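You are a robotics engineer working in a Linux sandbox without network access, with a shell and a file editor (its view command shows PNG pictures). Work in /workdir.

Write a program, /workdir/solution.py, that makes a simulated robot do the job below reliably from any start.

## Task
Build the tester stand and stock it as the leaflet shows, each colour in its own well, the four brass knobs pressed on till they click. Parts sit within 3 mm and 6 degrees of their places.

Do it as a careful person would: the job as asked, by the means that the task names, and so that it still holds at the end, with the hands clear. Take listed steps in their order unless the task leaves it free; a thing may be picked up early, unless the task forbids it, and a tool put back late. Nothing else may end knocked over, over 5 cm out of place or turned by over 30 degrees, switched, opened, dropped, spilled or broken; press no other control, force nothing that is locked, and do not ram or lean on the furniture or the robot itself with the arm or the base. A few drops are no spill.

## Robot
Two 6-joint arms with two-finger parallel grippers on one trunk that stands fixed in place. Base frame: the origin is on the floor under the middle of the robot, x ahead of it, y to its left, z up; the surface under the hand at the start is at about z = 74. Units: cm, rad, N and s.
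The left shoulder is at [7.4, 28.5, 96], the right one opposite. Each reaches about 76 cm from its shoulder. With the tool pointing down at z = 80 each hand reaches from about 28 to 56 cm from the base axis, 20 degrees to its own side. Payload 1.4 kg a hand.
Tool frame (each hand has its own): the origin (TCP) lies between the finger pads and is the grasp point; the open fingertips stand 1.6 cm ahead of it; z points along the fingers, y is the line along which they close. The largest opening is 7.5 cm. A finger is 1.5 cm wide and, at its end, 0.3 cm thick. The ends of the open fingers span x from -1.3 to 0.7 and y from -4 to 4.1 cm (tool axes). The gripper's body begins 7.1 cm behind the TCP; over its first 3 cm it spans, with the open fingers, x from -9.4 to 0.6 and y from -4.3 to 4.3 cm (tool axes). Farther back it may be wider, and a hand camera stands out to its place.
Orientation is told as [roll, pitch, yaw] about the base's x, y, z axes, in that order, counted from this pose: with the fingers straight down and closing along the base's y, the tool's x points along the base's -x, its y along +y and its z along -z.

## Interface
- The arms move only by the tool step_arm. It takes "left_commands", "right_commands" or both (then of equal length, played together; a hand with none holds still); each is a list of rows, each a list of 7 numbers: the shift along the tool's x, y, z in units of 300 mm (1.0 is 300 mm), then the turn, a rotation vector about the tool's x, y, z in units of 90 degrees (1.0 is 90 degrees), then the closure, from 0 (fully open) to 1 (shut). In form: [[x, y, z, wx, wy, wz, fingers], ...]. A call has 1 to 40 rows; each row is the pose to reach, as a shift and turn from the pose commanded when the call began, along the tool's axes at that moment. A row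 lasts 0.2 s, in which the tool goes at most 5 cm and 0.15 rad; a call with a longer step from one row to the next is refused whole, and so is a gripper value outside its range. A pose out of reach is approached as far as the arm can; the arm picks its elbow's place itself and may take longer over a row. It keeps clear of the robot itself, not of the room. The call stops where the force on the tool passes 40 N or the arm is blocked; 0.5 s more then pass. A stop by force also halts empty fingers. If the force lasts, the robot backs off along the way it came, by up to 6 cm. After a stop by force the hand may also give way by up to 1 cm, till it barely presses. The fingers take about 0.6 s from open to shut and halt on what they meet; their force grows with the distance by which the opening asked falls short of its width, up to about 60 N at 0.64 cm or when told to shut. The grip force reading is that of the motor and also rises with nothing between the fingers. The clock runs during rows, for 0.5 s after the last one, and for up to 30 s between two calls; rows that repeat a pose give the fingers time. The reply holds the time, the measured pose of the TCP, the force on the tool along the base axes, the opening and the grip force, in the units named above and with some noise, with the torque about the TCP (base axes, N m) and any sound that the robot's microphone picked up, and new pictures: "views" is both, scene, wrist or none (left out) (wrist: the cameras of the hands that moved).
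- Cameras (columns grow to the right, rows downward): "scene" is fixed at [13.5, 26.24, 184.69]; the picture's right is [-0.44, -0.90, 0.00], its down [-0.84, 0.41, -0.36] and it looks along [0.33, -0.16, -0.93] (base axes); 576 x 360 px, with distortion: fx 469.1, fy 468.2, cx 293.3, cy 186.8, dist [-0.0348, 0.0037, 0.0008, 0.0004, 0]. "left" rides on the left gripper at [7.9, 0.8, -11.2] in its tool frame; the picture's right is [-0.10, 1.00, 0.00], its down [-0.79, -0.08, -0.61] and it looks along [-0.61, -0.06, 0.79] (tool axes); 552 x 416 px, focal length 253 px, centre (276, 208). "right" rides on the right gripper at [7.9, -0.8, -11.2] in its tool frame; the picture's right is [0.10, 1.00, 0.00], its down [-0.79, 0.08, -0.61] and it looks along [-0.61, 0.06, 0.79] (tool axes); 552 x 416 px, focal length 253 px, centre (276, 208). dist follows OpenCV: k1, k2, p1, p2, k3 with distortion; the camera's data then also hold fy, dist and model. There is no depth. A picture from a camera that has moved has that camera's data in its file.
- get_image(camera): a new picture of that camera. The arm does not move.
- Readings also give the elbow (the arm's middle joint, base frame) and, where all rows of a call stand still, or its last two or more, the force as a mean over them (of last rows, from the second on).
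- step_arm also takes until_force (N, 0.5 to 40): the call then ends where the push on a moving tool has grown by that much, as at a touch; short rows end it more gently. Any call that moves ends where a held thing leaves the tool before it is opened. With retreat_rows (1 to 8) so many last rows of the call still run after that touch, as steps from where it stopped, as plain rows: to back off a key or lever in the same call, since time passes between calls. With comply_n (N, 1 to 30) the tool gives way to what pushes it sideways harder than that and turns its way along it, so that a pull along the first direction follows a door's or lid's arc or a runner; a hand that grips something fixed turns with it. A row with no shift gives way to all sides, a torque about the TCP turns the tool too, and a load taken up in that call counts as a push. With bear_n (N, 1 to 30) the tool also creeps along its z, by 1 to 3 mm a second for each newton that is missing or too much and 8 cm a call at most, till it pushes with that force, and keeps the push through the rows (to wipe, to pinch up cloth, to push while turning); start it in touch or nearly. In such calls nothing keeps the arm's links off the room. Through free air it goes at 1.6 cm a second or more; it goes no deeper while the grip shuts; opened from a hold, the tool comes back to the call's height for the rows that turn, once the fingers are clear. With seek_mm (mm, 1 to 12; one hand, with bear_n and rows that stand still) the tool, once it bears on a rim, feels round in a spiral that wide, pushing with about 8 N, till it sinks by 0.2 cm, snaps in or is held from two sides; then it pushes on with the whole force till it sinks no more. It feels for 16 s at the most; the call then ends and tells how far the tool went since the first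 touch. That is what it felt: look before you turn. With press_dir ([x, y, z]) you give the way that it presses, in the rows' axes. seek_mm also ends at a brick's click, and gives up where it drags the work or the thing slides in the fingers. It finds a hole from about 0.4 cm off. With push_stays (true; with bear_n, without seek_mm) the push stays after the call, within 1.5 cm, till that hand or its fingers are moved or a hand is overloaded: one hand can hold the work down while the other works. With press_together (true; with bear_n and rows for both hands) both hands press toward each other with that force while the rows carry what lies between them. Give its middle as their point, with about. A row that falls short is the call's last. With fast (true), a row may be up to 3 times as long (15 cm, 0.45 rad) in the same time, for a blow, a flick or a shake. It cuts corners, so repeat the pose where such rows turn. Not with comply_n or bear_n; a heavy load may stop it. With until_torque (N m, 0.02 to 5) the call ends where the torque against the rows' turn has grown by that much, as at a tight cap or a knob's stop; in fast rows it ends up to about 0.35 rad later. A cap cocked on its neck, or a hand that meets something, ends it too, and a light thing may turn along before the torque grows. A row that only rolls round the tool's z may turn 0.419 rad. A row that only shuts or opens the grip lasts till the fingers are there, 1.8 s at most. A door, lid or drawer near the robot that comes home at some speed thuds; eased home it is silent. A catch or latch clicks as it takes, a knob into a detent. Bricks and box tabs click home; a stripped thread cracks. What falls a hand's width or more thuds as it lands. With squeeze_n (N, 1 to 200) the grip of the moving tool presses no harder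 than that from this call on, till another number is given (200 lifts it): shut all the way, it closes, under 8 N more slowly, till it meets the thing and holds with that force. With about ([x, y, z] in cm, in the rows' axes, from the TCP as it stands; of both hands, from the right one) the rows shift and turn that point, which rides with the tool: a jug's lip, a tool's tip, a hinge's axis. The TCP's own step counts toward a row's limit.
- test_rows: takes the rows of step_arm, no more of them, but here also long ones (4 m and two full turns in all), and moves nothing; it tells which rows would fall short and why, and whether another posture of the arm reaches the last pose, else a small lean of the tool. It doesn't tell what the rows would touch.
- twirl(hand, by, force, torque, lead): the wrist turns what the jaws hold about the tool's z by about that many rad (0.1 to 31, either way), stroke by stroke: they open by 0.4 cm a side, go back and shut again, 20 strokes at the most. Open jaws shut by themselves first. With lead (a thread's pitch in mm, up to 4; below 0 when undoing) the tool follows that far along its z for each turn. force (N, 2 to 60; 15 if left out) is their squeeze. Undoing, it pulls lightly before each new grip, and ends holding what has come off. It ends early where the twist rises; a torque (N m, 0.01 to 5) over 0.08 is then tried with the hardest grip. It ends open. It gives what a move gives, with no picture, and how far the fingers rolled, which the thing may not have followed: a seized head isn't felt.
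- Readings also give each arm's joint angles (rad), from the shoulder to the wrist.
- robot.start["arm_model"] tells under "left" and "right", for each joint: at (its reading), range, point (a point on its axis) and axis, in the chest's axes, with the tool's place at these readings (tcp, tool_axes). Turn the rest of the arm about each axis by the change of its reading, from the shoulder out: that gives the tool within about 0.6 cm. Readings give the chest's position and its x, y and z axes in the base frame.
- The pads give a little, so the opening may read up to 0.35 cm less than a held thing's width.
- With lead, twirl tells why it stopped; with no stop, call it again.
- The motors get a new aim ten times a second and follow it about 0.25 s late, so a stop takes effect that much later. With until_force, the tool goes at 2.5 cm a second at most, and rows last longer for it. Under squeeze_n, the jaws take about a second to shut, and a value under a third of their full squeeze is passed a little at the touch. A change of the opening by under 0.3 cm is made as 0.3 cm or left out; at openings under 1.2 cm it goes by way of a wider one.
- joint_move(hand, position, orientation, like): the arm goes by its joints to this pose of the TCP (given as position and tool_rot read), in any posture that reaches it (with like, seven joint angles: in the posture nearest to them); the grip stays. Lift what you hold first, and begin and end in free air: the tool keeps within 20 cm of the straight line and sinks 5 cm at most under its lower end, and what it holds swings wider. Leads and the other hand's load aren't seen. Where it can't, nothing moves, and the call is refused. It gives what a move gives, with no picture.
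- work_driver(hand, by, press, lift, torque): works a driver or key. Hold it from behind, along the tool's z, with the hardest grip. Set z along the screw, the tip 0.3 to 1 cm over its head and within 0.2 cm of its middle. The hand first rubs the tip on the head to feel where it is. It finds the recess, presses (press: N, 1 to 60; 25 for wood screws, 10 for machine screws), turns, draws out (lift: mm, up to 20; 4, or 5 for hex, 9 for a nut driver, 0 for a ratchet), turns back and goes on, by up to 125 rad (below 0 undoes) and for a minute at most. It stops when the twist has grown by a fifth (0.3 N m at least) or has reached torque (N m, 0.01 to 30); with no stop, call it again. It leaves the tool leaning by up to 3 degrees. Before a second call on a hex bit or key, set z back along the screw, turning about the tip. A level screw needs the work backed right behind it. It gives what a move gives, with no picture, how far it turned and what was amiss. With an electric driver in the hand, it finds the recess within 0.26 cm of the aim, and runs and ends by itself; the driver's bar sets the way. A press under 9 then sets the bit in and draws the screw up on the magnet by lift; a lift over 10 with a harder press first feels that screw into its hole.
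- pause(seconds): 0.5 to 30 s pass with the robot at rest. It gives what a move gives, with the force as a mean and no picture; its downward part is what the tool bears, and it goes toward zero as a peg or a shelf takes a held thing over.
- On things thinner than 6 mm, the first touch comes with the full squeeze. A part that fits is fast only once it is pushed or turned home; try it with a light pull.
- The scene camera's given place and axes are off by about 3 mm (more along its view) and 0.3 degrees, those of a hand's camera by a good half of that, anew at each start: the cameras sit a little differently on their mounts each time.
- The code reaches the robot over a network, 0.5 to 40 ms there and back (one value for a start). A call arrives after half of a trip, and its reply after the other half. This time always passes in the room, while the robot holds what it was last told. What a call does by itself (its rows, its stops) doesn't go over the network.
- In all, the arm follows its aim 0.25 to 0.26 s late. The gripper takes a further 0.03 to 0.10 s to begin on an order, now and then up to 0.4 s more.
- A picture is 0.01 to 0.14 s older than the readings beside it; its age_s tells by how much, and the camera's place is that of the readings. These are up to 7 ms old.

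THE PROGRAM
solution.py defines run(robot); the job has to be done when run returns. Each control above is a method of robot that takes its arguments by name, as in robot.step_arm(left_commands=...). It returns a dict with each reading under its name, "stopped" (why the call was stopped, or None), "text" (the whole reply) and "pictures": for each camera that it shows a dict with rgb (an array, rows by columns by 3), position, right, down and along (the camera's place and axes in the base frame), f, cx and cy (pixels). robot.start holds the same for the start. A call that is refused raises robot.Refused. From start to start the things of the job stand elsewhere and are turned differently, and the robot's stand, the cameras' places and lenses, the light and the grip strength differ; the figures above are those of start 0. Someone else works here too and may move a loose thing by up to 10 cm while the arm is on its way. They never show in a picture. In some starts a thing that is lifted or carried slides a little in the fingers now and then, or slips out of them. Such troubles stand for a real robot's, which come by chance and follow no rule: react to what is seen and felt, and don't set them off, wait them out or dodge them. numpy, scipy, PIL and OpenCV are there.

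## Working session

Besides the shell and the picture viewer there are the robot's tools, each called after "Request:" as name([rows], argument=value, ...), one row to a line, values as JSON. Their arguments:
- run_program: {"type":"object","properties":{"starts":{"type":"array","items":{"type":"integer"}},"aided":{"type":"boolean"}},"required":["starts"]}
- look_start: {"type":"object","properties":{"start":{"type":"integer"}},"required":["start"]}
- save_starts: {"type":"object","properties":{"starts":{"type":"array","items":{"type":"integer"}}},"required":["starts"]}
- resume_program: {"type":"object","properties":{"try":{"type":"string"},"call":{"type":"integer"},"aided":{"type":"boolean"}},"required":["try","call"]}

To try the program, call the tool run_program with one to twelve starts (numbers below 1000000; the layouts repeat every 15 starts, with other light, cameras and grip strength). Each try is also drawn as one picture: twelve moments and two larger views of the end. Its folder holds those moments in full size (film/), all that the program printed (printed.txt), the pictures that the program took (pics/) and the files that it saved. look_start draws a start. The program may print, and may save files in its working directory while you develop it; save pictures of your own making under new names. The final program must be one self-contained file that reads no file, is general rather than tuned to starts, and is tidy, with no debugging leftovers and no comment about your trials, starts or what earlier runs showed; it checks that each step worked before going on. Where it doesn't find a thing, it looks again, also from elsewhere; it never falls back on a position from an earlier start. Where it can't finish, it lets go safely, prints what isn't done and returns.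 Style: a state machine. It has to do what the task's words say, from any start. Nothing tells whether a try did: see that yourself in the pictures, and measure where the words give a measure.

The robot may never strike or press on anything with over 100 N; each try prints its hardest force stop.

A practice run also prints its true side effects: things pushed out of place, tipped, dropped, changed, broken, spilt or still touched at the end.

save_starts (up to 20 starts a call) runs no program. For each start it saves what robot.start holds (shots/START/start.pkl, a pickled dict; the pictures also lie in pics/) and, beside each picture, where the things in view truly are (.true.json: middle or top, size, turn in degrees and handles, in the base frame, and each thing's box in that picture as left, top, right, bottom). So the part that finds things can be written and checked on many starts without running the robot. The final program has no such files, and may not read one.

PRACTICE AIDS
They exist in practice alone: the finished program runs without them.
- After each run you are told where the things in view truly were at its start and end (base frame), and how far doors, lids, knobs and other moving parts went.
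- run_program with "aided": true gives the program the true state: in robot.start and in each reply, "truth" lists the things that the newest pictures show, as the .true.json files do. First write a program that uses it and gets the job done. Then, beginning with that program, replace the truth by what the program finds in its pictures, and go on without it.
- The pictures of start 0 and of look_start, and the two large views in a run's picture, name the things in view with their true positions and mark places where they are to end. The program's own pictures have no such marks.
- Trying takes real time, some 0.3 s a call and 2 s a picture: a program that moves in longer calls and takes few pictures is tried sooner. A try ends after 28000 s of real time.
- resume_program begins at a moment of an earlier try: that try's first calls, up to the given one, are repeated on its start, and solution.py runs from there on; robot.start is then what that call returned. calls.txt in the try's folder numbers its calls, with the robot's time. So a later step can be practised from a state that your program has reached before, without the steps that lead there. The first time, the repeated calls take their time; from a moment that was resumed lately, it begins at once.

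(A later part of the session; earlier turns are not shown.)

```bash
cd /workdir && cat src/35_belief.py src/40_vision.py
```

```text
# ---------------------------------------------------------------- what is known, and how well

class Belief:
    """One Kalman filter over the errors in the poses of arms, cameras and things.

    Each member has a slot in the error vector, tells how its pose (a twist in its own axes)
    depends on that vector, and takes corrections.
    """

    def __init__(self):
        self.members, self.covariance = [], np.zeros((0, 0))

    def join(self, member, covariance):
        self.members.append(member)
        self.covariance = block_diag(self.covariance, covariance)
        return slice(len(self.covariance) - len(covariance), len(self.covariance))

    def spread(self, H):
        return H @ self.covariance @ H.T

    def learn(self, H, prior, x, posterior):
        """Takes in that H times the errors, once spread as prior, has been narrowed to x and posterior."""
        gain = np.linalg.solve(prior, H @ self.covariance).T
        self.covariance -= gain @ (prior - posterior) @ gain.T
        self.covariance = (self.covariance + self.covariance.T) / 2
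        for member in self.members:
            member.correct(gain[member.slot] @ x)

    def measure(self, H, x, deviation):
        self.learn(H, self.spread(H) + deviation ** 2 * np.eye(len(x)), x, 0)

    def loosen(self, slot, covariance, kept=1.0):
        self.covariance[slot] *= kept
        self.covariance[:, slot] *= kept
        self.covariance[slot, slot] += covariance

    def redefine(self, slot, H):
        F = np.eye(len(self.covariance))
        F[slot] = H
        self.covariance = F @ self.covariance @ F.T


class Thing:
    """Something whose place is kept relative to what carries it: another thing, an arm, or the table (None)."""

    def __init__(self, belief, name, shape=None, grip=None):
        self.belief, self.name, self.shape, self.grip = belief, name, shape, grip
        self.place = self.carrier = self.seat = self.home = None
        self.slot = belief.join(self, spreads(0, 0))

    @property
    def root(self):
        return self.carrier.root if isinstance(self.carrier, Thing) else self

    @property
    def known(self):
        return self.root.place is not None

    @property
    def pose(self):
        return self.place if self.carrier is None else self.carrier.pose @ self.place

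    def sensitivity(self):
        if self.carrier is None:
            H = np.zeros((6, len(self.belief.covariance)))
        else:
            H = adjoint(inv(self.place)) @ self.carrier.sensitivity()
        H[:, self.slot] += np.eye(6)
        return H

    def sensitivity_from(self, other):
        """The same for the pose as seen from another member."""
        return self.sensitivity() - adjoint(inv(self.pose) @ other.pose) @ other.sensitivity()

    def correct(self, change):
        if self.place is not None:
            self.place = self.place @ twist(change)

    def loosen(self, covariance):
        self.belief.loosen(self.slot, covariance)

    def put(self, carrier, place, covariance):
        self.carrier, self.place = carrier, place
        self.belief.loosen(self.slot, covariance, kept=0.0)
        return self

    def hand_over(self, carrier):
        self.belief.redefine(self.slot, self.sensitivity_from(carrier))
        self.carrier, self.place = carrier, inv(carrier.pose) @ self.pose

    def slip(self, cm, degrees):
        """The spread of a held thing that slides between the pads."""
        to_own = adjoint(inv(self.place) @ frame(p=PINCH))
        return to_own @ spreads((cm, 0.1 * cm, cm), (degrees / 8, degrees, degrees / 8)) @ to_own.T

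    def pinched_by(self, arm, hold):
        """Hands the thing to an arm whose fingers have centred it and squared it up; hold is the tool's pose as meant."""
        self.hand_over(arm)
        to_own = adjoint(inv(self.place) @ frame(p=PINCH))
        self.loosen(to_own @ spreads((0.06, 0.3, 0.06), (2, 0.6, 2)) @ to_own.T)
        if self.grip.round:
            points = [(0, 0, apply(hold, PINCH)[2] + z) for z in (-1, 1)]
        else:
            points = apply(hold, PINCH + np.array([(-1, 0, -1), (1, 0, -1), (0, 0, 1)]))
        across = self.place[1, :3]
        H = np.c_[np.tile(across, (len(points), 1)), np.cross(points, across)] @ self.sensitivity_from(arm)
        self.belief.measure(H, -apply(self.place, points)[:, 1], 0.015)


class Limb:
    """An arm's true pose from its readings.

    Each joint is off by a constant and the whole arm by a small motion, which about cancel for a hand over the middle of the table.
    Each joint also lags by its gear's play, and the tool is off by a twist that changes as the arm moves.
    """

    OFFSETS = np.array([0.012, 0.012, 0.03, 0.06, 0.035, 0.06])
    PLAY = np.array([2.8, 1.2, 0.4, 0.6, 1.7, 1.1]) / 1000
    MOUNT, FLEX, JITTER = spreads(0.3, (0.2, 0.7, 0)), spreads(0.12, 0.28), spreads(0.03, 0.08)

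    def __init__(self, belief, side):
        self.belief, self.side, self.q, self.width = belief, side, None, None
        self.offsets, self.mount, self.flex, self.lag = np.zeros((4, 6))
        self.middle, self.via = np.array([40, MIRROR[side] * 29, 94]), []
        causes = block_diag(np.diag(self.OFFSETS), np.sqrt(self.MOUNT))
        causes[6:9, :6] = -jacobian(side, inverse(side, tool_pose(self.middle)), self.middle)[:3] * self.OFFSETS
        self.slot = belief.join(self, block_diag(causes @ causes.T, self.FLEX))
        self.camera = Thing(belief, "camera").put(self, nominal_mount(side), spreads(0.15, 0.22))

    @property
    def stand(self):
        return frame(p=self.middle) @ twist(self.mount) @ frame(p=-self.middle)

    def pose_at(self, q):
        return self.stand @ forward(self.side, q + self.offsets + self.lag) @ twist(self.flex)

    def joints_for(self, pose):
        return inverse(self.side, inv(self.stand) @ pose @ inv(twist(self.flex))) - self.offsets - self.lag

    def jacobian(self, q, point):
        return jacobian(self.side, q + self.offsets, apply(inv(self.stand), point))

    @property
    def pose(self):
        return self.pose_at(self.q)

    def sensitivity(self):
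        pose, H = self.pose, np.zeros((6, len(self.belief.covariance)))
        joints = block_diag(pose[:3, :3].T, pose[:3, :3].T) @ self.jacobian(self.q, pose[:3, 3])
        H[:, self.slot] = np.hstack([joints, adjoint(inv(pose) @ frame(p=self.middle)), np.eye(6)])
        return H

    def correct(self, change):
        self.offsets, self.mount, self.flex = np.array([self.offsets, self.mount, self.flex]) + change.reshape(3, 6)

    def read(self, reply):
        angles = Rotation.from_euler("xyz", reply[f"{self.side}_tool_rot"])
        q = inverse(self.side, frame(angles.as_matrix() @ TOOL_DOWN, reply[f"{self.side}_position"]))
        before = q if self.q is None else self.q
        for step in np.diff([before, *self.via, q], axis=0):
            self.lag = np.clip(self.lag - step * (np.abs(step) > self.PLAY / 3), -self.PLAY, self.PLAY)
        moved = norm(q - before)
        kept = np.exp(-moved / 0.9)
        noise = (1 - kept ** 2) * self.FLEX + min(0.1 + moved / 0.01, 1) * self.JITTER
        self.belief.loosen(slice(self.slot.stop - 6, self.slot.stop), noise, kept)
        self.q, self.flex, self.via, self.width = q, kept * self.flex, [], reply[f"{self.side}_width"]


# ---------------------------------------------------------------- pictures

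CAMERA_PLACE = np.array([7.9, 0.8, -11.2])
CAMERA_AXES = np.array([[-0.096, 0.9954, 0.001], [-0.786, -0.076, -0.6135], [-0.6107, -0.059, 0.7897]])
FINGER = np.array([(0.65, 0.0, 1.3), (0.65, 0.3, 1.3), (-0.7, 0.0, 1.5), (-0.7, 0.3, 1.5), (0.65, 0.7, -1.6), (-3.1, 0.0, -1.6),
                   (0.65, 2.4, -5.2), (-5.2, 0.0, -3.9), (0.65, 2.4, -7.1), (0.65, 0.0, -7.1), (-5.2, 0.0, -7.1)])
COLOURS = {"walnut": (0.62, 0.44, 0.33), "shaded walnut": (0.4, 0.28, 0.2), "maple": (1.1, 0.93, 0.7), "maroon": (0.34, 0.15, 0.15),
           "grey": (0.56, 0.58, 0.6), "brass": (0.6, 0.46, 0.17), "coffee": (0.25, 0.19, 0.16), "print": (0.45, 0.35, 0.31),
           "lid": (0.65, 0.6, 0.59), "label": (0.6, 0.53, 0.38),
           "green": (0.33, 0.68, 0.32), "orange": (1.1, 0.66, 0.37), "blue": (0.26, 0.41, 0.85),
           "pink": (1.02, 0.63, 0.78), "purple": (0.6, 0.38, 0.85), "red": (0.78, 0.26, 0.24)}


def nominal_mount(side):
    m = MIRROR[side]
    axes = CAMERA_AXES * [1, m, 1] * np.array([m, 1, 1])[:, None]
    return frame(Rotation.from_matrix(axes.T).as_matrix(), CAMERA_PLACE * [1, m, 1])


def chroma(rgb):
    return rgb / (np.sum(rgb, -1, keepdims=True) + 1e-6)


def likeness(rgb, name):
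    """How much white-balanced colours look like the named one, from 0 to 1."""
    wanted = np.array(COLOURS[name])
    leeway = 0.02 + 0.25 * norm(chroma(wanted) - 1 / 3)
    lightness = np.log((rgb.sum(-1) + 0.03) / wanted.sum()) / (0.15 + 4 * leeway)
    return np.exp(-0.5 * ((chroma(rgb) - chroma(wanted)) ** 2).sum(-1) / leeway ** 2 - 0.5 * lightness ** 2)


class Picture:
    """A hand camera's picture. It is of use until that arm moves."""

    def __init__(self, data, limb, white=None):
        rgb = np.asarray(data["rgb"], np.float32)
        self.camera, self.focal = limb.camera, data["f"]
        self.centre = np.array([data["cx"] - 0.5, data["cy"] - 0.5])
        self.size = np.array(rgb.shape[1::-1])
        self.white = np.percentile(rgb[:self.size[1] // 2:4, ::4], 90, axis=(0, 1)).astype(np.float32) if white is None else white
        self.colour, self.colour_maps = rgb / self.white, {}
        self.smooth = cv2.GaussianBlur(self.colour ** 0.8, (0, 0), 0.6)
        self.blocked = np.zeros(rgb.shape[:2], np.uint8)
        self.block_fingers(limb, 4)
        self.block_out(limb, [(0.7, y, z) for y in (-6.5, 6.5) for z in (-6.7, -11.0)], 4)

    def pixels(self, in_camera):
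        return in_camera[..., :2] / np.maximum(in_camera[..., 2:], 0.5) * self.focal + self.centre

    def index(self, pixels):
        whole = np.clip(pixels.round().astype(int), 0, self.size - 1)
        return whole[..., 1], whole[..., 0]

    def block_out(self, limb, in_tool, margin):
        points = apply(inv(self.camera.pose) @ limb.pose, in_tool)
        if points[:, 2].min() > 0.5:
            hull = cv2.convexHull(np.clip(self.pixels(points), -5000, 5000).round().astype(np.int32))
            cv2.fillConvexPoly(self.blocked, hull, 1)
            cv2.polylines(self.blocked, [hull], True, 1, 2 * margin + 1)

    def block_spheres(self, centres, radii):
        for point, radius in zip(apply(inv(self.camera.pose), centres), radii):
            if point[2] > radius + 1:
                cv2.circle(self.blocked, self.pixels(point).round().astype(int).tolist(), int(self.focal * radius / point[2]), 1, -1)

    def block_fingers(self, limb, margin):
        for sign in (1, -1):
            finger = (FINGER + [0, limb.width / 2, 0]) * [1, sign, 1]
            for part in (finger[:6], finger[4:]):
                self.block_out(limb, part, margin)

    def shows(self, pixels):
        return ((pixels > 3) & (pixels < self.size - 4)).all(-1) & (self.blocked[self.index(pixels)] == 0)

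    @cached_property
    def response(self):
        """For eight directions, the strength of the best edge across it within three pixels."""
        gx, gy = (cv2.Sobel(self.smooth, cv2.CV_32F, *order) / 8 for order in ((1, 0), (0, 1)))
        xx, xy, yy = (gx * gx).sum(2), (gx * gy).sum(2), (gy * gy).sum(2)
        strength = np.minimum(np.sqrt(xx + yy) / 0.08, 1) * (self.blocked == 0)
        direction = np.arctan2(2 * xy, xx - yy)
        disc = cv2.getStructuringElement(cv2.MORPH_ELLIPSE, (7, 7))
        maps = [strength * np.maximum(np.cos(direction - k * np.pi / 4), 0) ** 2 for k in range(8)]
        return np.array([cv2.GaussianBlur(cv2.dilate(m, disc), (0, 0), 1.5) for m in maps])

    def colour_scores(self, colour, in_camera):
        if colour not in self.colour_maps:
            scores = np.where(self.blocked, 0, cv2.blur(likeness(self.colour, colour), (3, 3)) - 0.2)
            scores[[0, -1]] = scores[:, [0, -1]] = 0
            self.colour_maps[colour] = scores
        return self.colour_maps[colour][self.index(self.pixels(in_camera))]

    def project(self, T, edges):
        """Edge samples under one pose in the camera's axes, or a stack of poses: points, pixels and normals."""
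        points = apply(T, edges[:, :3])
        pixels = self.pixels(points)
        along = self.pixels(apply(T, edges[:, :3] + 0.01 * edges[:, 3:])) - pixels
        along /= norm(along, axis=-1, keepdims=True) + 1e-12
        return points, pixels, along[..., ::-1] * (-1, 1)

    def edge_scores(self, poses, edges):
        _, pixels, normals = self.project(poses, edges)
        bins = np.round(np.arctan2(normals[..., 1], normals[..., 0]) * 8 / np.pi).astype(int) % 8
        return np.where(self.shows(pixels), self.response[(bins, *self.index(pixels))] - 0.3, 0).mean(-1), pixels

    def nearest_edges(self, pixels, normals, reach):
        """Along each normal, the offset of the likeliest edge within reach pixels, and how clear it is (0 to 1)."""
        offsets = np.arange(-reach - 1.5, reach + 1.6, 0.5)
        tangents = normals[:, ::-1] * (1, -1)
        profile = 0
        for aside in (-1, 0, 1):
            at = (pixels[:, None] + offsets[:, None] * normals[:, None] + aside * tangents[:, None]).astype(np.float32)
            profile = profile + cv2.remap(self.smooth, at[..., 0], at[..., 1], cv2.INTER_LINEAR, borderMode=cv2.BORDER_REPLICATE) / 3
        slope = norm(profile[:, 2:] - profile[:, :-2], axis=2)
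        before, here, after, offsets = slope[:, :-2], slope[:, 1:-1], slope[:, 2:], offsets[2:-2]
        merit = np.sqrt(here) * ((here >= before) & (here >= after)) * np.exp(-0.5 * (offsets / reach) ** 2)
        best = np.arange(len(pixels)), merit.argmax(1)
        fine = 0.25 * (before[best] - after[best]) / np.minimum(before[best] - 2 * here[best] + after[best], -1e-9)
        clarity = np.clip((here[best] - 0.015) / 0.06, 0, 1) * (merit[best] > 0)
        return offsets[best[1]] + np.clip(fine, -0.5, 0.5), clarity


def distinct_best(scores, pixels, apart, keep):
    chosen = []
    for i in np.argsort(-scores)[:300]:
        if all(np.abs(pixels[i] - pixels[k]).mean() > apart for k in chosen):
            chosen.append(i)
        if len(chosen) == keep:
            break
    return chosen


class Fit:
    """Matches the edges of things that move as one to a picture.

    The unknown is a twist of the first thing as the camera sees it; the belief, and any slack, hold it to zero.
    Misses count in pixels or, close up, in units of FINEST cm.
    """

    INDEPENDENT, FINEST = 20, 0.07

    def __init__(self, picture, group, others=(), slack=0):
        self.picture, self.thing, self.slack = picture, group[0], slack
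        back = inv(self.thing.pose)
        self.group = [(t, back @ t.pose) for t in group]
        self.solids = self.group + [(t, back @ t.pose) for t in others if t not in group]
        self.guess = inv(back @ picture.camera.pose)
        self.H = self.thing.sensitivity_from(picture.camera)
        self.prior = self.thing.belief.spread(self.H) + spreads(0.015, 0.05) + slack
        self.x = np.zeros(6)
        self.edges = self.visible_edges()
        points, pixels, _ = picture.project(self.guess, self.edges)
        self.count = int((picture.shows(pixels) & (points[:, 2] > 1)).sum())
        self.share = self.surprise = 0

    @property
    def relative(self):
        return self.guess @ twist(self.x)

    def unhidden(self, points, solids):
        eye, clear = inv(self.relative)[:3, 3], np.ones(len(points), bool)
        for thing, T in solids:
            back = inv(T)
            clear &= ~thing.shape.hides(apply(back, points), apply(back, eye))
        return clear

    def visible_edges(self):
        eye, edges = inv(self.relative)[:3, 3], []
        for thing, T in self.group:
            own = thing.shape.edges_from(apply(inv(T), eye))
            edges.append(np.hstack([apply(T, own[:, :3]), own[:, 3:] @ T[:3, :3].T]))
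        edges = np.vstack(edges)
        return edges[self.unhidden(edges[:, :3], self.solids)]

    def refine(self, x, reaches):
        """The twist that puts the edges on those nearby, with the rows, misses and weights of that match."""
        picture, information = self.picture, np.linalg.inv(self.prior)
        for reach in reaches:
            points, pixels, normals = picture.project(self.guess @ twist(x), self.edges)
            seen = picture.shows(pixels) & (points[:, 2] > 1)
            if seen.sum() < 6:
                return x, np.zeros((0, 6)), np.zeros(0), np.zeros(0), np.zeros(0)
            own, normals = self.edges[seen, :3], normals[seen]
            grain = np.maximum(self.FINEST * picture.focal / points[seen, 2:], 1)
            offsets, clarity = picture.nearest_edges(pixels[seen], normals * grain, reach)
            targets, normals = pixels[seen] + offsets[:, None] * normals * grain, normals / grain
            for _ in range(4):
                T = self.guess @ twist(x)
                points = apply(T, own)
                misses = ((targets - picture.pixels(points)) * normals).sum(1)
                pull = np.c_[normals, -(normals * points[:, :2]).sum(1) / points[:, 2]] * picture.focal / points[:, 2:]
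                J = np.c_[pull @ self.guess[:3, :3], np.cross(own, pull @ T[:3, :3])]
                weights = clarity / (1 + (misses / (0.25 * reach)) ** 2) / (0.4 * reach) ** 2
                step = np.linalg.solve(J.T @ (J * weights[:, None]) + information, J.T @ (weights * misses) - information @ x)
                x, misses = x + step, misses - J @ step
        return x, J, misses, weights, clarity

    def starts(self):
        """The guess and, if the edges may be far from it, the best of many random twists."""
        def poses_at(xs):
            return self.guess @ frame(Rotation.from_rotvec(xs[:, 3:]).as_matrix(), xs[:, :3])

        edges = self.edges[self.picture.shows(self.picture.project(self.guess, self.edges)[1])]
        edges = edges[::max(1, len(edges) // 70)]
        draws = np.random.default_rng(0).multivariate_normal(np.zeros(6), self.prior, 2400, method="eigh")
        scatter = np.median(norm(self.picture.pixels(apply(poses_at(draws[:30]), edges[:, :3])).std(0), axis=1))
        if scatter < 1.5:
            return [np.zeros(6)], (4, 2.5)
        xs = 1.3 * draws[:int(25 * scatter ** 2)]
        if scatter > 6:
            best = xs[distinct_best(*self.picture.edge_scores(poses_at(xs), edges), 4, 8)]
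            xs = (best[:, None] + 0.3 * draws[:200]).reshape(-1, 6)
        return [np.zeros(6)] + list(xs[distinct_best(*self.picture.edge_scores(poses_at(xs), edges), 2.5, 5)]), (6, 4, 2.5)

    def run(self):
        if self.count < 8:
            return self
        information, best = np.linalg.inv(self.prior), -np.inf
        starts, reaches = self.starts()
        for x in starts:
            x, _, misses, _, clarity = self.refine(x, reaches)
            merit = (clarity * np.exp(-0.5 * (misses / 0.6) ** 2) - 0.25).sum() - 0.5 * x @ information @ x
            if merit > best:
                best, self.x = merit, x
        self.edges = self.visible_edges()
        self.x, J, misses, weights, clarity = self.refine(self.x, (2.5, 1.5, 1.5))
        self.count = len(misses)
        self.share = ((np.abs(misses) < 0.8) & (clarity > 0.1)).sum() / max(self.count, 1)
        weights = weights * min(1, self.INDEPENDENT / max(self.count, 1))
        self.weight, self.pull = J.T @ (J * weights[:, None]), J.T @ (weights * (misses + J @ self.x))
        estimate = np.linalg.solve(self.weight + information, self.pull)
        self.surprise = np.sqrt(estimate @ information @ estimate)
        return self

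    def tint(self):
        """How well the colours agree where the things should show them; None if none is in sight."""
        agreement = []
        for thing, T in self.group:
            for colour, points in thing.shape.spots.items():
                points = apply(T, points)
                pixels = self.picture.pixels(apply(self.relative, points))
                seen = self.picture.shows(pixels) & self.unhidden(points, [s for s in self.solids if s[0] is not thing])
                agreement += list(likeness(self.picture.colour[self.picture.index(pixels[seen])], colour))
        return np.mean(agreement) if agreement else None

    def accept(self, slack=0):
        self.thing.loosen(self.slack + slack)
        posterior = np.linalg.inv(self.weight + np.linalg.inv(self.prior + slack))
        self.thing.belief.learn(self.H, self.prior + slack, posterior @ self.pull, posterior)


def likely_places(picture, group, places, keep=4):
    """Of many places for the group's first thing, those where colours and edges agree best with the picture."""
    back, to_camera = inv(group[0].pose), inv(picture.camera.pose)
    middles = apply(to_camera, places[:, :3, 3] + 2 * UP)
    pixels = picture.pixels(middles)
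    places = places[(middles[:, 2] > 3) & ((pixels > -60) & (pixels < picture.size + 60)).all(1)]
    if len(places) == 0:
        return []
    tints = np.hstack([picture.colour_scores(colour, apply(to_camera @ places, apply(back @ thing.pose, points)))
                       for thing in group for colour, points in thing.shape.spots.items()]).mean(1)
    order = np.argsort(-tints)[:2500]
    places, tints = places[order], tints[order]
    group[0].place = places[0]
    edges = Fit(picture, group).edges
    scores, pixels = picture.edge_scores(to_camera @ places, edges[::max(1, len(edges) // 80)])
    return places[distinct_best(scores + tints, pixels, 6, keep)]
```

```bash
cd /workdir && cat src/50_plan.py src/55_scene.py
```

```text
# ---------------------------------------------------------------- room for the hand

PINCH = np.array([0.0, 0.0, 0.7])
LINK_RADIUS = 4.2


def finger_spheres():
    """Along the three ridges of a finger whose inner face is y = 0: rows of centre and radius."""
    z = np.array([1.35, 1.0, 0.6, 0.2, -0.3, -0.9, -1.6, -2.3, -3.0, -3.8, -4.6, -5.4, -6.2])
    radius = np.interp(-z, (-1.35, 1.6, 6.2), (0.15, 0.25, 0.4))
    thick = np.interp(-z, (-1.35, 1.6, 5.2), (0.3, 0.7, 2.4))
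    far = np.interp(-z, (-1.5, 1.6, 3.8, 6.2), (-0.7, -3.1, -5.0, -9.2))
    ridges = [(0.65 - radius, thick - radius), (far + radius, radius), ((0.65 + far) / 2, 0.75 * thick - radius)]
    return np.vstack([np.c_[x, y, z, radius] for x, y in ridges])


FINGER_SPHERES = finger_spheres()
BODY_SPHERES = np.vstack([np.c_[lattice(np.linspace(-8.5, -0.3, 4), np.linspace(-3.5, 3.5, 4), -8.1), np.ones(16)],
                          [(-4.4, 0, -12, 4.4), (-4.4, 0, -16.6, 4.2), (8.9, 0, -12.3, 2.6), (5.2, 0, -13, 1.5), (2, 0, -13, 1.5)]])


def hand_spheres(width):
    finger = FINGER_SPHERES + (0, width / 2, 0, 0)
    return np.vstack([finger, finger * (1, -1, 1, 1), BODY_SPHERES])


def link_spheres(side, q):
    """Centres along the forearm and the wrist's link."""
    points = linkage(side, q)[1]
    share = np.array([0.0, 0.25, 0.5, 0.75, 1.0])[:, None]
    return points[..., 2:3, :] * (1 - share) + points[..., 3:4, :] * share


def clearance(centres, radii, things, cap=3.0):
    """For each row of spheres, the least gap to the things, up to cap."""
    gaps = np.full(centres.shape[:2], float(cap))
    low, high = (centres - radii[:, None]).min((0, 1)) - cap, (centres + radii[:, None]).max((0, 1)) + cap
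    for thing in things:
        shape, pose = thing.shape, thing.pose
        middle, size = apply(pose, shape.middle), norm(shape.high - shape.low) / 2
        if (middle + size < low).any() or (middle - size > high).any():
            continue
        own = apply(inv(pose), centres)
        near = np.maximum(shape.low - own, own - shape.high).max(-1) - radii < gaps
        if near.any():
            gaps[near] = np.minimum(gaps[near], shape.distance(own[near]) - np.broadcast_to(radii, near.shape)[near])
    return gaps.min(1)


def sweep(arm, start, end):
    """Roughly how far the hand goes between two sets of joints."""
    ends = apply(arm.pose_at(np.array([start, end])), [(0, 0, 0), (9, 0, -12), (-9, 0, -7)])
    return max(norm(ends[1] - ends[0], axis=1).max(), 22 * np.abs(end - start).max())


def route(arm, goal, things):
    """Stops on a way to the goal that soon gains room from the things at both ends and keeps it in between."""
    def samples(start, end):
        return np.linspace(start, end, int(sweep(arm, start, end) / 1.5) + 2)

    def side_steps(q):
        pose = arm.pose_at(q)
        back = (SHOULDER[arm.side] - pose[:3, 3]) * (1, 1, 0)
        moves = [up * UP + away * back / norm(back) for up in (0, 3, 7, 12, 18) for away in (0, 4, 9, 16)]
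        stops = arm.joints_for(frame(p=np.array(moves)) @ pose)
        return [q] + [stop for stop in stops[1:] if joint_room(stop) > 0]

    def shortfall(path):
        tips = arm.pose_at(path)[:, :3, 3]
        wanted = np.minimum(first + 0.25 * norm(tips - tips[0], axis=1), last + 0.25 * norm(tips - tips[-1], axis=1))
        gaps = arm.clearance(path, things, other_at=arm.other.q)
        return (np.minimum(wanted, 2.8) - gaps).max() if gaps.min() > min(first, last, 0.7) - 0.1 else np.inf

    first, last = arm.clearance(np.array([arm.q, goal]), things, other_at=arm.other.q) - 0.1
    leaving, arriving = side_steps(arm.q), side_steps(goal)
    ways = [(sweep(arm, arm.q, a) + sweep(arm, a, b) + sweep(arm, b, goal) + 3 * bool(i) + 3 * bool(k), i, k)
            for i, a in enumerate(leaving) for k, b in enumerate(arriving)]
    best, least = None, np.inf
    for _, i, k in sorted(ways)[:150]:
        stops = [arm.q] + leaving[i:i + bool(i)] + arriving[k:k + bool(k)] + [goal]
        short = shortfall(np.vstack([samples(a, b) for a, b in zip(stops, stops[1:])]))
        if short < least - 0.1:
            best, least = stops, short
        if least < 0.1:
            break
    if least > 1.5:
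        raise NoWay(f"no clear way for the {arm.side} arm")
    return best


def viewpoint(arm, points, yaw, slope, distance, things, other_at=()):
    """Joints from which the camera sees the points, as nearly as may be from the given bearing, slope and distance.

    They keep clear of the other arm, also at the joints that it is yet to take.
    """
    middle = points.mean(0)
    turn, tilt, scale = grid(np.arange(-60, 61, 12), (-20, -10, 0, 10, 20), (0.85, 1, 1.2, 1.45))
    poses = tool_pose(np.zeros(3), yaw + rad(turn), rad(66 - slope - tilt))
    in_tool = apply(arm.camera.place, np.outer(scale * distance, (0, -0.24, 0.97)))
    poses[:, :3, 3] = middle - (poses[:, :3, :3] @ in_tool[:, :, None])[..., 0]
    q = arm.joints_for(poses)
    costs = (turn / 25) ** 2 + (tilt / 15) ** 2 + (np.log(scale) / 0.2) ** 2 + 0.5 * q[:, 4] ** 2
    usable = np.flatnonzero(joint_room(q) > 0.1)
    others = [arm.other.q, *other_at]
    theirs, sizes = arm.other.spheres(others[-1], arm.other.width, False)
    best, least = None, np.inf
    for i in usable[np.argsort(costs[usable])]:
        if costs[i] > least:
            break
        if min(arm.gap_to_other(q[i:i + 1], joints)[0] for joints in others) < 2.0 or arm.clearance(q[i:i + 1], things, cap=4)[0] < 3.5:
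            continue
        eye = (poses[i] @ arm.camera.place)[:3, 3]
        rays = np.linspace(points, eye, 16)[1:]
        hidden = (norm(rays[:, :, None] - theirs[sizes > 0.9], axis=-1) < sizes[sizes > 0.9] + 0.5).any((0, 2))
        for thing in things:
            hidden |= thing.shape.hides(apply(inv(thing.pose), points), apply(inv(thing.pose), eye))
        if costs[i] + 8 * hidden.mean() < least:
            best, least = q[i], costs[i] + 8 * hidden.mean()
    return best


def way_out(T):
    """The direction in which an open hand leaves a grasp: between straight up and back along the fingers."""
    way = UP - T[..., :3, 2]
    return way / norm(way, axis=-1, keepdims=True)


def backed(T, distance):
    return frame(p=distance * way_out(T)) @ T


class Grip:
    """The ways to hold one kind of thing: pinch points and tool angles in the thing's axes.

    size is its width between the pads, and stand_off how far the open hand backs away to be clear of it.
    """

    def __init__(self, shape, points, yaws, pitches, size, opening, squeeze, weight=0, stand_off=4.5, balance=None, round_thing=False):
        self.size, self.opening, self.squeeze, self.weight, self.stand_off = size, opening, squeeze, weight, stand_off
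        self.round = round_thing
        self.spins = frame(rot_z(rad(np.arange(-180, 180, 7.5) if round_thing else np.zeros(1))))
        index, yaw, pitch = grid(range(len(points)), yaws, pitches)
        at = np.array(points, float)[index.astype(int)]
        poses = tool_pose(at, rad(yaw), rad(pitch)) @ frame(p=-PINCH)
        lever = 0 if balance is None else norm(at[:, :2] - balance, axis=1)
        costs = ((pitch - 15) / 40) ** 2 + (lever / 3.5) ** 2
        free = [(shape.distance(centres) - BODY_SPHERES[:, 3]).min() > 1 for centres in apply(poses, BODY_SPHERES[:, :3])]
        self.poses, self.costs = poses[free], costs[free]


def awkwardness(arm, poses, lift, grip, things=None):
    """A cost for working at each tool pose: seeing between the fingers, rising by lift and backing away with the fingers open."""
    stages = [shift(z=lift) @ poses, backed(poses, grip.stand_off)]
    if things is not None:
        stages += [shift(z=0.4) @ poses, backed(poses, 2.0)]
    joints = [arm.joints_for(T) for T in stages]
    room = np.min([joint_room(q) for q in joints], 0)
    _, _, elbow, _, bend, roll = np.moveaxis(joints[0], -1, 0)
    costs = 3 * np.maximum(1 - room / 0.3, 0) ** 2 + 3 * np.maximum(1.1 - elbow, 0) ** 2 + 0.5 * bend ** 2 + 0.1 * roll ** 2
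    costs[room < 0.03] = np.inf
    usable = np.isfinite(costs)
    if things is not None and usable.any():
        gap = np.min([arm.clearance(q[usable], things, grip.opening, load=False, cap=1.2) for q in joints], 0)
        sight = apply(poses[usable], np.linspace(arm.camera.place[:3, 3], PINCH, 18)[1:-3])
        costs[usable] += np.where(gap > 0.05, 6 * np.maximum(1 - gap / 0.8, 0) ** 2, np.inf)
        costs[usable] += 2 * np.clip(1 - clearance(sight, np.zeros(14), things, cap=0.7) / 0.7, 0, 1)
    return costs


class Grasp:
    """An arm's best way to hold a thing at several sites, each the thing's pose, how far it is lifted and what is around."""

    def __init__(self, arm, thing, sites):
        grip, total, spins = thing.grip, thing.grip.costs.copy(), []
        for pose, lift, things in sites:
            live = np.isfinite(total)
            costs = np.full((len(total), len(grip.spins)), np.inf)
            costs[live] = awkwardness(arm, (pose @ grip.spins)[None] @ grip.poses[live, None], lift, grip, things)
            total += costs.min(1)
            spins.append(costs.argmin(1))
        best = total.argmin()
        self.arm, self.thing, self.cost = arm, thing, total[best]
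        self.holds = [grip.spins[spin[best]] @ grip.poses[best] for spin in spins]


def best_grasp(arms, thing, sites):
    return min((Grasp(arm, thing, sites) for arm in arms), key=lambda grasp: grasp.cost)


PANEL_GRIP = Grip(PANEL, [*lattice((1.2, 2.2, 3.4), 0, (6.5, 7.6)), *lattice((-4, -2.5, -1), 0, 3.2)], 0, range(5, 75, 5),
                  size=1.2, opening=2.6, squeeze=45, weight=0.6, stand_off=5.5, balance=(0.9, 0))
PLAIN_GRIP = Grip(PLAIN_SHELF, lattice(0, (-2, 0, 2, 4), 1.3), (-90, 90), range(-35, 50, 5),
                  size=5.0, opening=6.8, squeeze=50, weight=1.2, balance=(0, 0))
SLOTTED_GRIP = Grip(SLOTTED_SHELF, lattice(0, (-2, 0, 2, 4), 1.3), (-90, 90), range(-35, 50, 5),
                    size=5.6, opening=7.4, squeeze=50, weight=1.3, balance=(0, 0))
BOARD_GRIP = Grip(BOARD, lattice(0, (0, 2, 3.5, 5, 6.3), (10.5, 9)), -90, range(10, 90, 5),
                  size=0.4, opening=3.6, squeeze=60, weight=0.5, stand_off=5.5, balance=(0, 0))
KNOB_GRIP = Grip(KNOB, [(0, 0, 1.3)], 0, range(10, 60, 5), size=1.36, opening=3.0, squeeze=45, weight=0.1, round_thing=True)
HOLDER_GRIP = Grip(HOLDER, [(0, 0, 2.6)], range(-60, 61, 10), range(10, 60, 5), size=1.2, opening=2.6, squeeze=25, weight=0.1, stand_off=6.5)
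TESTER_GRIP = Grip(tester_bottle("red"), [(0, 0, 7.3)], 0, range(10, 65, 5), size=1.7, opening=3.8, squeeze=30, weight=0.5, round_thing=True)
JAR_GRIP = Grip(JAR, [(0, 0, 3.4)], 0, range(10, 60, 5), size=4.15, opening=6.2, squeeze=30, weight=0.7, round_thing=True)
BASE_GRIP = Grip(BASE, [(FRONT_ROW_X, 13.05, BASE_TOP + 0.4)], 0, range(5, 55, 5), size=3.95, opening=5.4, squeeze=60)
RACK_GRIP = Grip(RACK, lattice((-4.0, -2.0), np.mean(POCKET_YS), RACK_TOP + 0.1), 0, range(10, 58, 3), size=4.1, opening=5.2, squeeze=60)


# ---------------------------------------------------------------- the things on the table

INKS = {"green": (0.25, 0.43, 0.25), "orange": (0.7, 0.42, 0.25), "blue": (0.19, 0.27, 0.52),
        "pink": (0.72, 0.46, 0.55), "purple": (0.29, 0.2, 0.4), "red": (0.52, 0.19, 0.19)}
SEATED = spreads((0.05, 0.05, 0.03), (0.3, 0.3, 0.4))


def sliding(distance, degrees):
    return spreads((distance, distance, 0), (0, 0, degrees))


def on_table(pose):
    return flat(*pose[:2, 3], yaw_of(pose))


class Seat:
    """A place on a carrier (None for the table), and how deep a thing goes into it."""

    way_in = np.zeros(3)

    def __init__(self, carrier, place, depth=0.0):
        self.carrier, self.place, self.depth = carrier, place, depth

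    @property
    def pose(self):
        return self.place if self.carrier is None else self.carrier.pose @ self.place

    @property
    def guides(self):
        """The things that have to be seen to know where the seat is."""
        return [self.carrier] if self.carrier else []


class ShelfSeat(Seat):
    """A pair of pins, wherever the panels stand in their slots. The shelf comes in from the front, clear of the step behind."""

    way_in = np.array([-1.3, 0, 0])

    def __init__(self, base, panels, pin, hole_x):
        self.carrier, self.panels, self.pin, self.hole_x, self.depth = base, panels, pin, hole_x, PIN

    @property
    def place(self):
        right, left = (apply(panel.place, (self.pin[0], 0, self.pin[1])) for panel in self.panels)
        across = left - right
        return frame(rot_z(np.arctan2(-across[0], across[1])), (left + right) / 2) @ shift(-self.hole_x)

    @property
    def guides(self):
        return self.panels


class Scene:
    def __init__(self, belief):
        self.belief, self.things = belief, []
        self.base = self.add("base", BASE, BASE_GRIP)
        self.rack = self.add("rack", RACK, RACK_GRIP)
        self.panels = [self.add("side panel", PANEL, PANEL_GRIP, Seat(self.rack, shift(0, y, 0.6), 1.4)) for y in POCKET_YS]
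        self.board = self.add("name board", BOARD, BOARD_GRIP, Seat(self.rack, shift(-1.5, 4.2, 0.4), 1.6))
        self.upper = self.add("slotted shelf", SLOTTED_SHELF, SLOTTED_GRIP)
        self.lower = self.add("plain shelf", PLAIN_SHELF, PLAIN_GRIP)
        self.tray = self.add("tray", TRAY)
        self.knobs = [self.add("knob", KNOB, KNOB_GRIP, Seat(self.tray, shift(-2.2, y, TRAY_TOP), 0.6)) for y in TRAY_YS]
        self.holders = [self.add("blotter holder", HOLDER, HOLDER_GRIP, Seat(self.tray, shift(2.2, y, 0.6), PEG)) for y in TRAY_YS]
        self.easel = self.add("easel", EASEL)
        self.leaflet = self.add("leaflet", LEAFLET).put(self.easel, shift(z=0.55) @ frame(rot_y(rad(30))), spreads(0, 0))
        self.testers = {colour: self.add(f"{colour} tester", tester_bottle(colour), TESTER_GRIP) for colour in INKS}
        self.jar = self.add("jar", JAR, JAR_GRIP)

    def add(self, name, shape, grip=None, seat=None):
        thing = Thing(self.belief, name, shape, grip)
        self.things.append(thing)
        if seat:
            thing.put(seat.carrier, seat.place, SEATED).seat = seat
        return thing

    def group(self, first, without=()):
        """A thing and all that rests on it."""
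        return [first] + [t for part in self.things if part.carrier is first and part not in without for t in self.group(part, without)]

    def known(self, without=()):
        return [t for t in self.things if t.known and t not in without]

    def roots(self):
        return [t for t in self.things if t.carrier is None]

    def missing(self):
        return [t for t in self.roots() if not t.known]

    def room_around(self, thing, poses):
        """The gap between the thing, were it at each of the poses, and all that doesn't rest on it."""
        low, high = thing.shape.low, thing.shape.high
        points = apply(poses, lattice(*(np.linspace(a, b, int((b - a) / 2) + 3) for a, b in zip(low[:2], high[:2])), 0.7))
        return clearance(points, np.zeros(points.shape[1]), self.known(without=self.group(thing)))

    def find(self, picture, thing):
        """Searches the picture for a thing standing anywhere on the table; True if it is there."""
        before = thing.carrier, thing.place
        small = thing.shape.high[1] < 3
        step, yaws = (0.5, 0) if small else (1.0, rad(np.arange(-48, 49, 6)))
        places = flat(*grid(np.arange(21, 68 if small else 80, step), np.arange(-62, 58, step), yaws))
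        thing.put(None, flat(0, 0), spreads(0, 0))
        best, best_merit = None, 0
        for place in likely_places(picture, self.group(thing), places):
            thing.place = place
            if self.room_around(thing, place[None])[0] < -0.65:
                continue
            fit = Fit(picture, self.group(thing), self.known(), sliding(0.6 * step, 3)).run()
            tint = fit.tint() or 0
            merit = (fit.share + tint - thing.shape.crisp - 0.45) * fit.count
            if fit.count > 0.2 * len(fit.edges) + 30 and fit.share > thing.shape.crisp and tint > 0.35 and merit > best_merit:
                best, best_merit = (place, fit), merit
        if best is None:
            thing.put(*before, sliding(0.5, 2))
            return False
        thing.place = best[0]
        best[1].accept(sliding(4, 15))
        thing.seat, thing.home = None, thing.pose
        return True

    def slacks(self, thing):
        """How far the thing may have gone unnoticed: as a rule, and after a mishap."""
        if thing.carrier is None:
            return sliding(0.02, 0.08), sliding(0.6, 3)
        if isinstance(thing.carrier, Thing):
            return spreads(0.005, 0.02), spreads(0.25, 2.5)
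        return thing.slip(0.02, 0.2), thing.slip(0.5, 8)

    def observe(self, picture, group, needed):
        """Fits a group to the picture: True if it is there, False if it plainly isn't, None if that can't be told."""
        crisp = group[0].shape.crisp
        usual, mishap = (Fit(picture, group, self.known(), slack) for slack in self.slacks(group[0]))
        if usual.count < (12 if needed else 40):
            return None
        best, held = usual.run(), isinstance(group[0].carrier, Limb)
        if held or usual.surprise > 4.5 or usual.share < crisp - (0.07 if needed else 0.2):
            mishap.run()
            if usual.surprise > 4.5 or mishap.share > max(usual.share + (0.07 if held else 0.15), crisp - 0.07):
                best = mishap
        if best.surprise < 4.5 and best.share > crisp - (0.18 if needed and best is usual else 0.07):
            best.accept()
            return True
        return False if best.share < crisp - 0.25 or (best.tint() or 1) < 0.15 else None

    def study(self, picture, needed=()):
        """Corrects the camera and all things in sight, the needed ones each by itself. Returns the verdict on each."""
        roots = [t for t in self.roots() if t.known]
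        parts = [t for t in needed if t.carrier is not None]
        verdicts = {}
        for thing in roots + parts:
            verdicts[thing] = self.observe(picture, self.group(thing, parts), thing in needed)
            if verdicts[thing] is False and thing.carrier is None:
                verdicts[thing] = self.find(picture, thing)
        return verdicts

    def read_plan(self, picture):
        """The testers in the order of the leaflet's plan, or None unless its colours are plain to see."""
        fit = Fit(picture, [self.leaflet], self.known(), spreads(0.1, 0.3)).run()
        dots = np.array([*PLAN_DOTS, BLANK_PAPER])
        pixels = picture.pixels(apply(fit.relative, dots[:, None] + lattice(0, (-0.08, 0, 0.08), (-0.08, 0, 0.08))))
        if not picture.shows(pixels).all() or not fit.unhidden(dots, fit.solids).all():
            return None
        colours = picture.colour[picture.index(pixels)].mean(1)
        misses = norm(chroma(colours[:-1] / colours[-1])[:, None] - chroma(np.array(list(INKS.values()))), axis=2)
        rows, order = linear_sum_assignment(misses ** 2)
        return [self.testers[list(INKS)[i]] for i in order] if misses[rows, order].max() < 0.13 else None
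```

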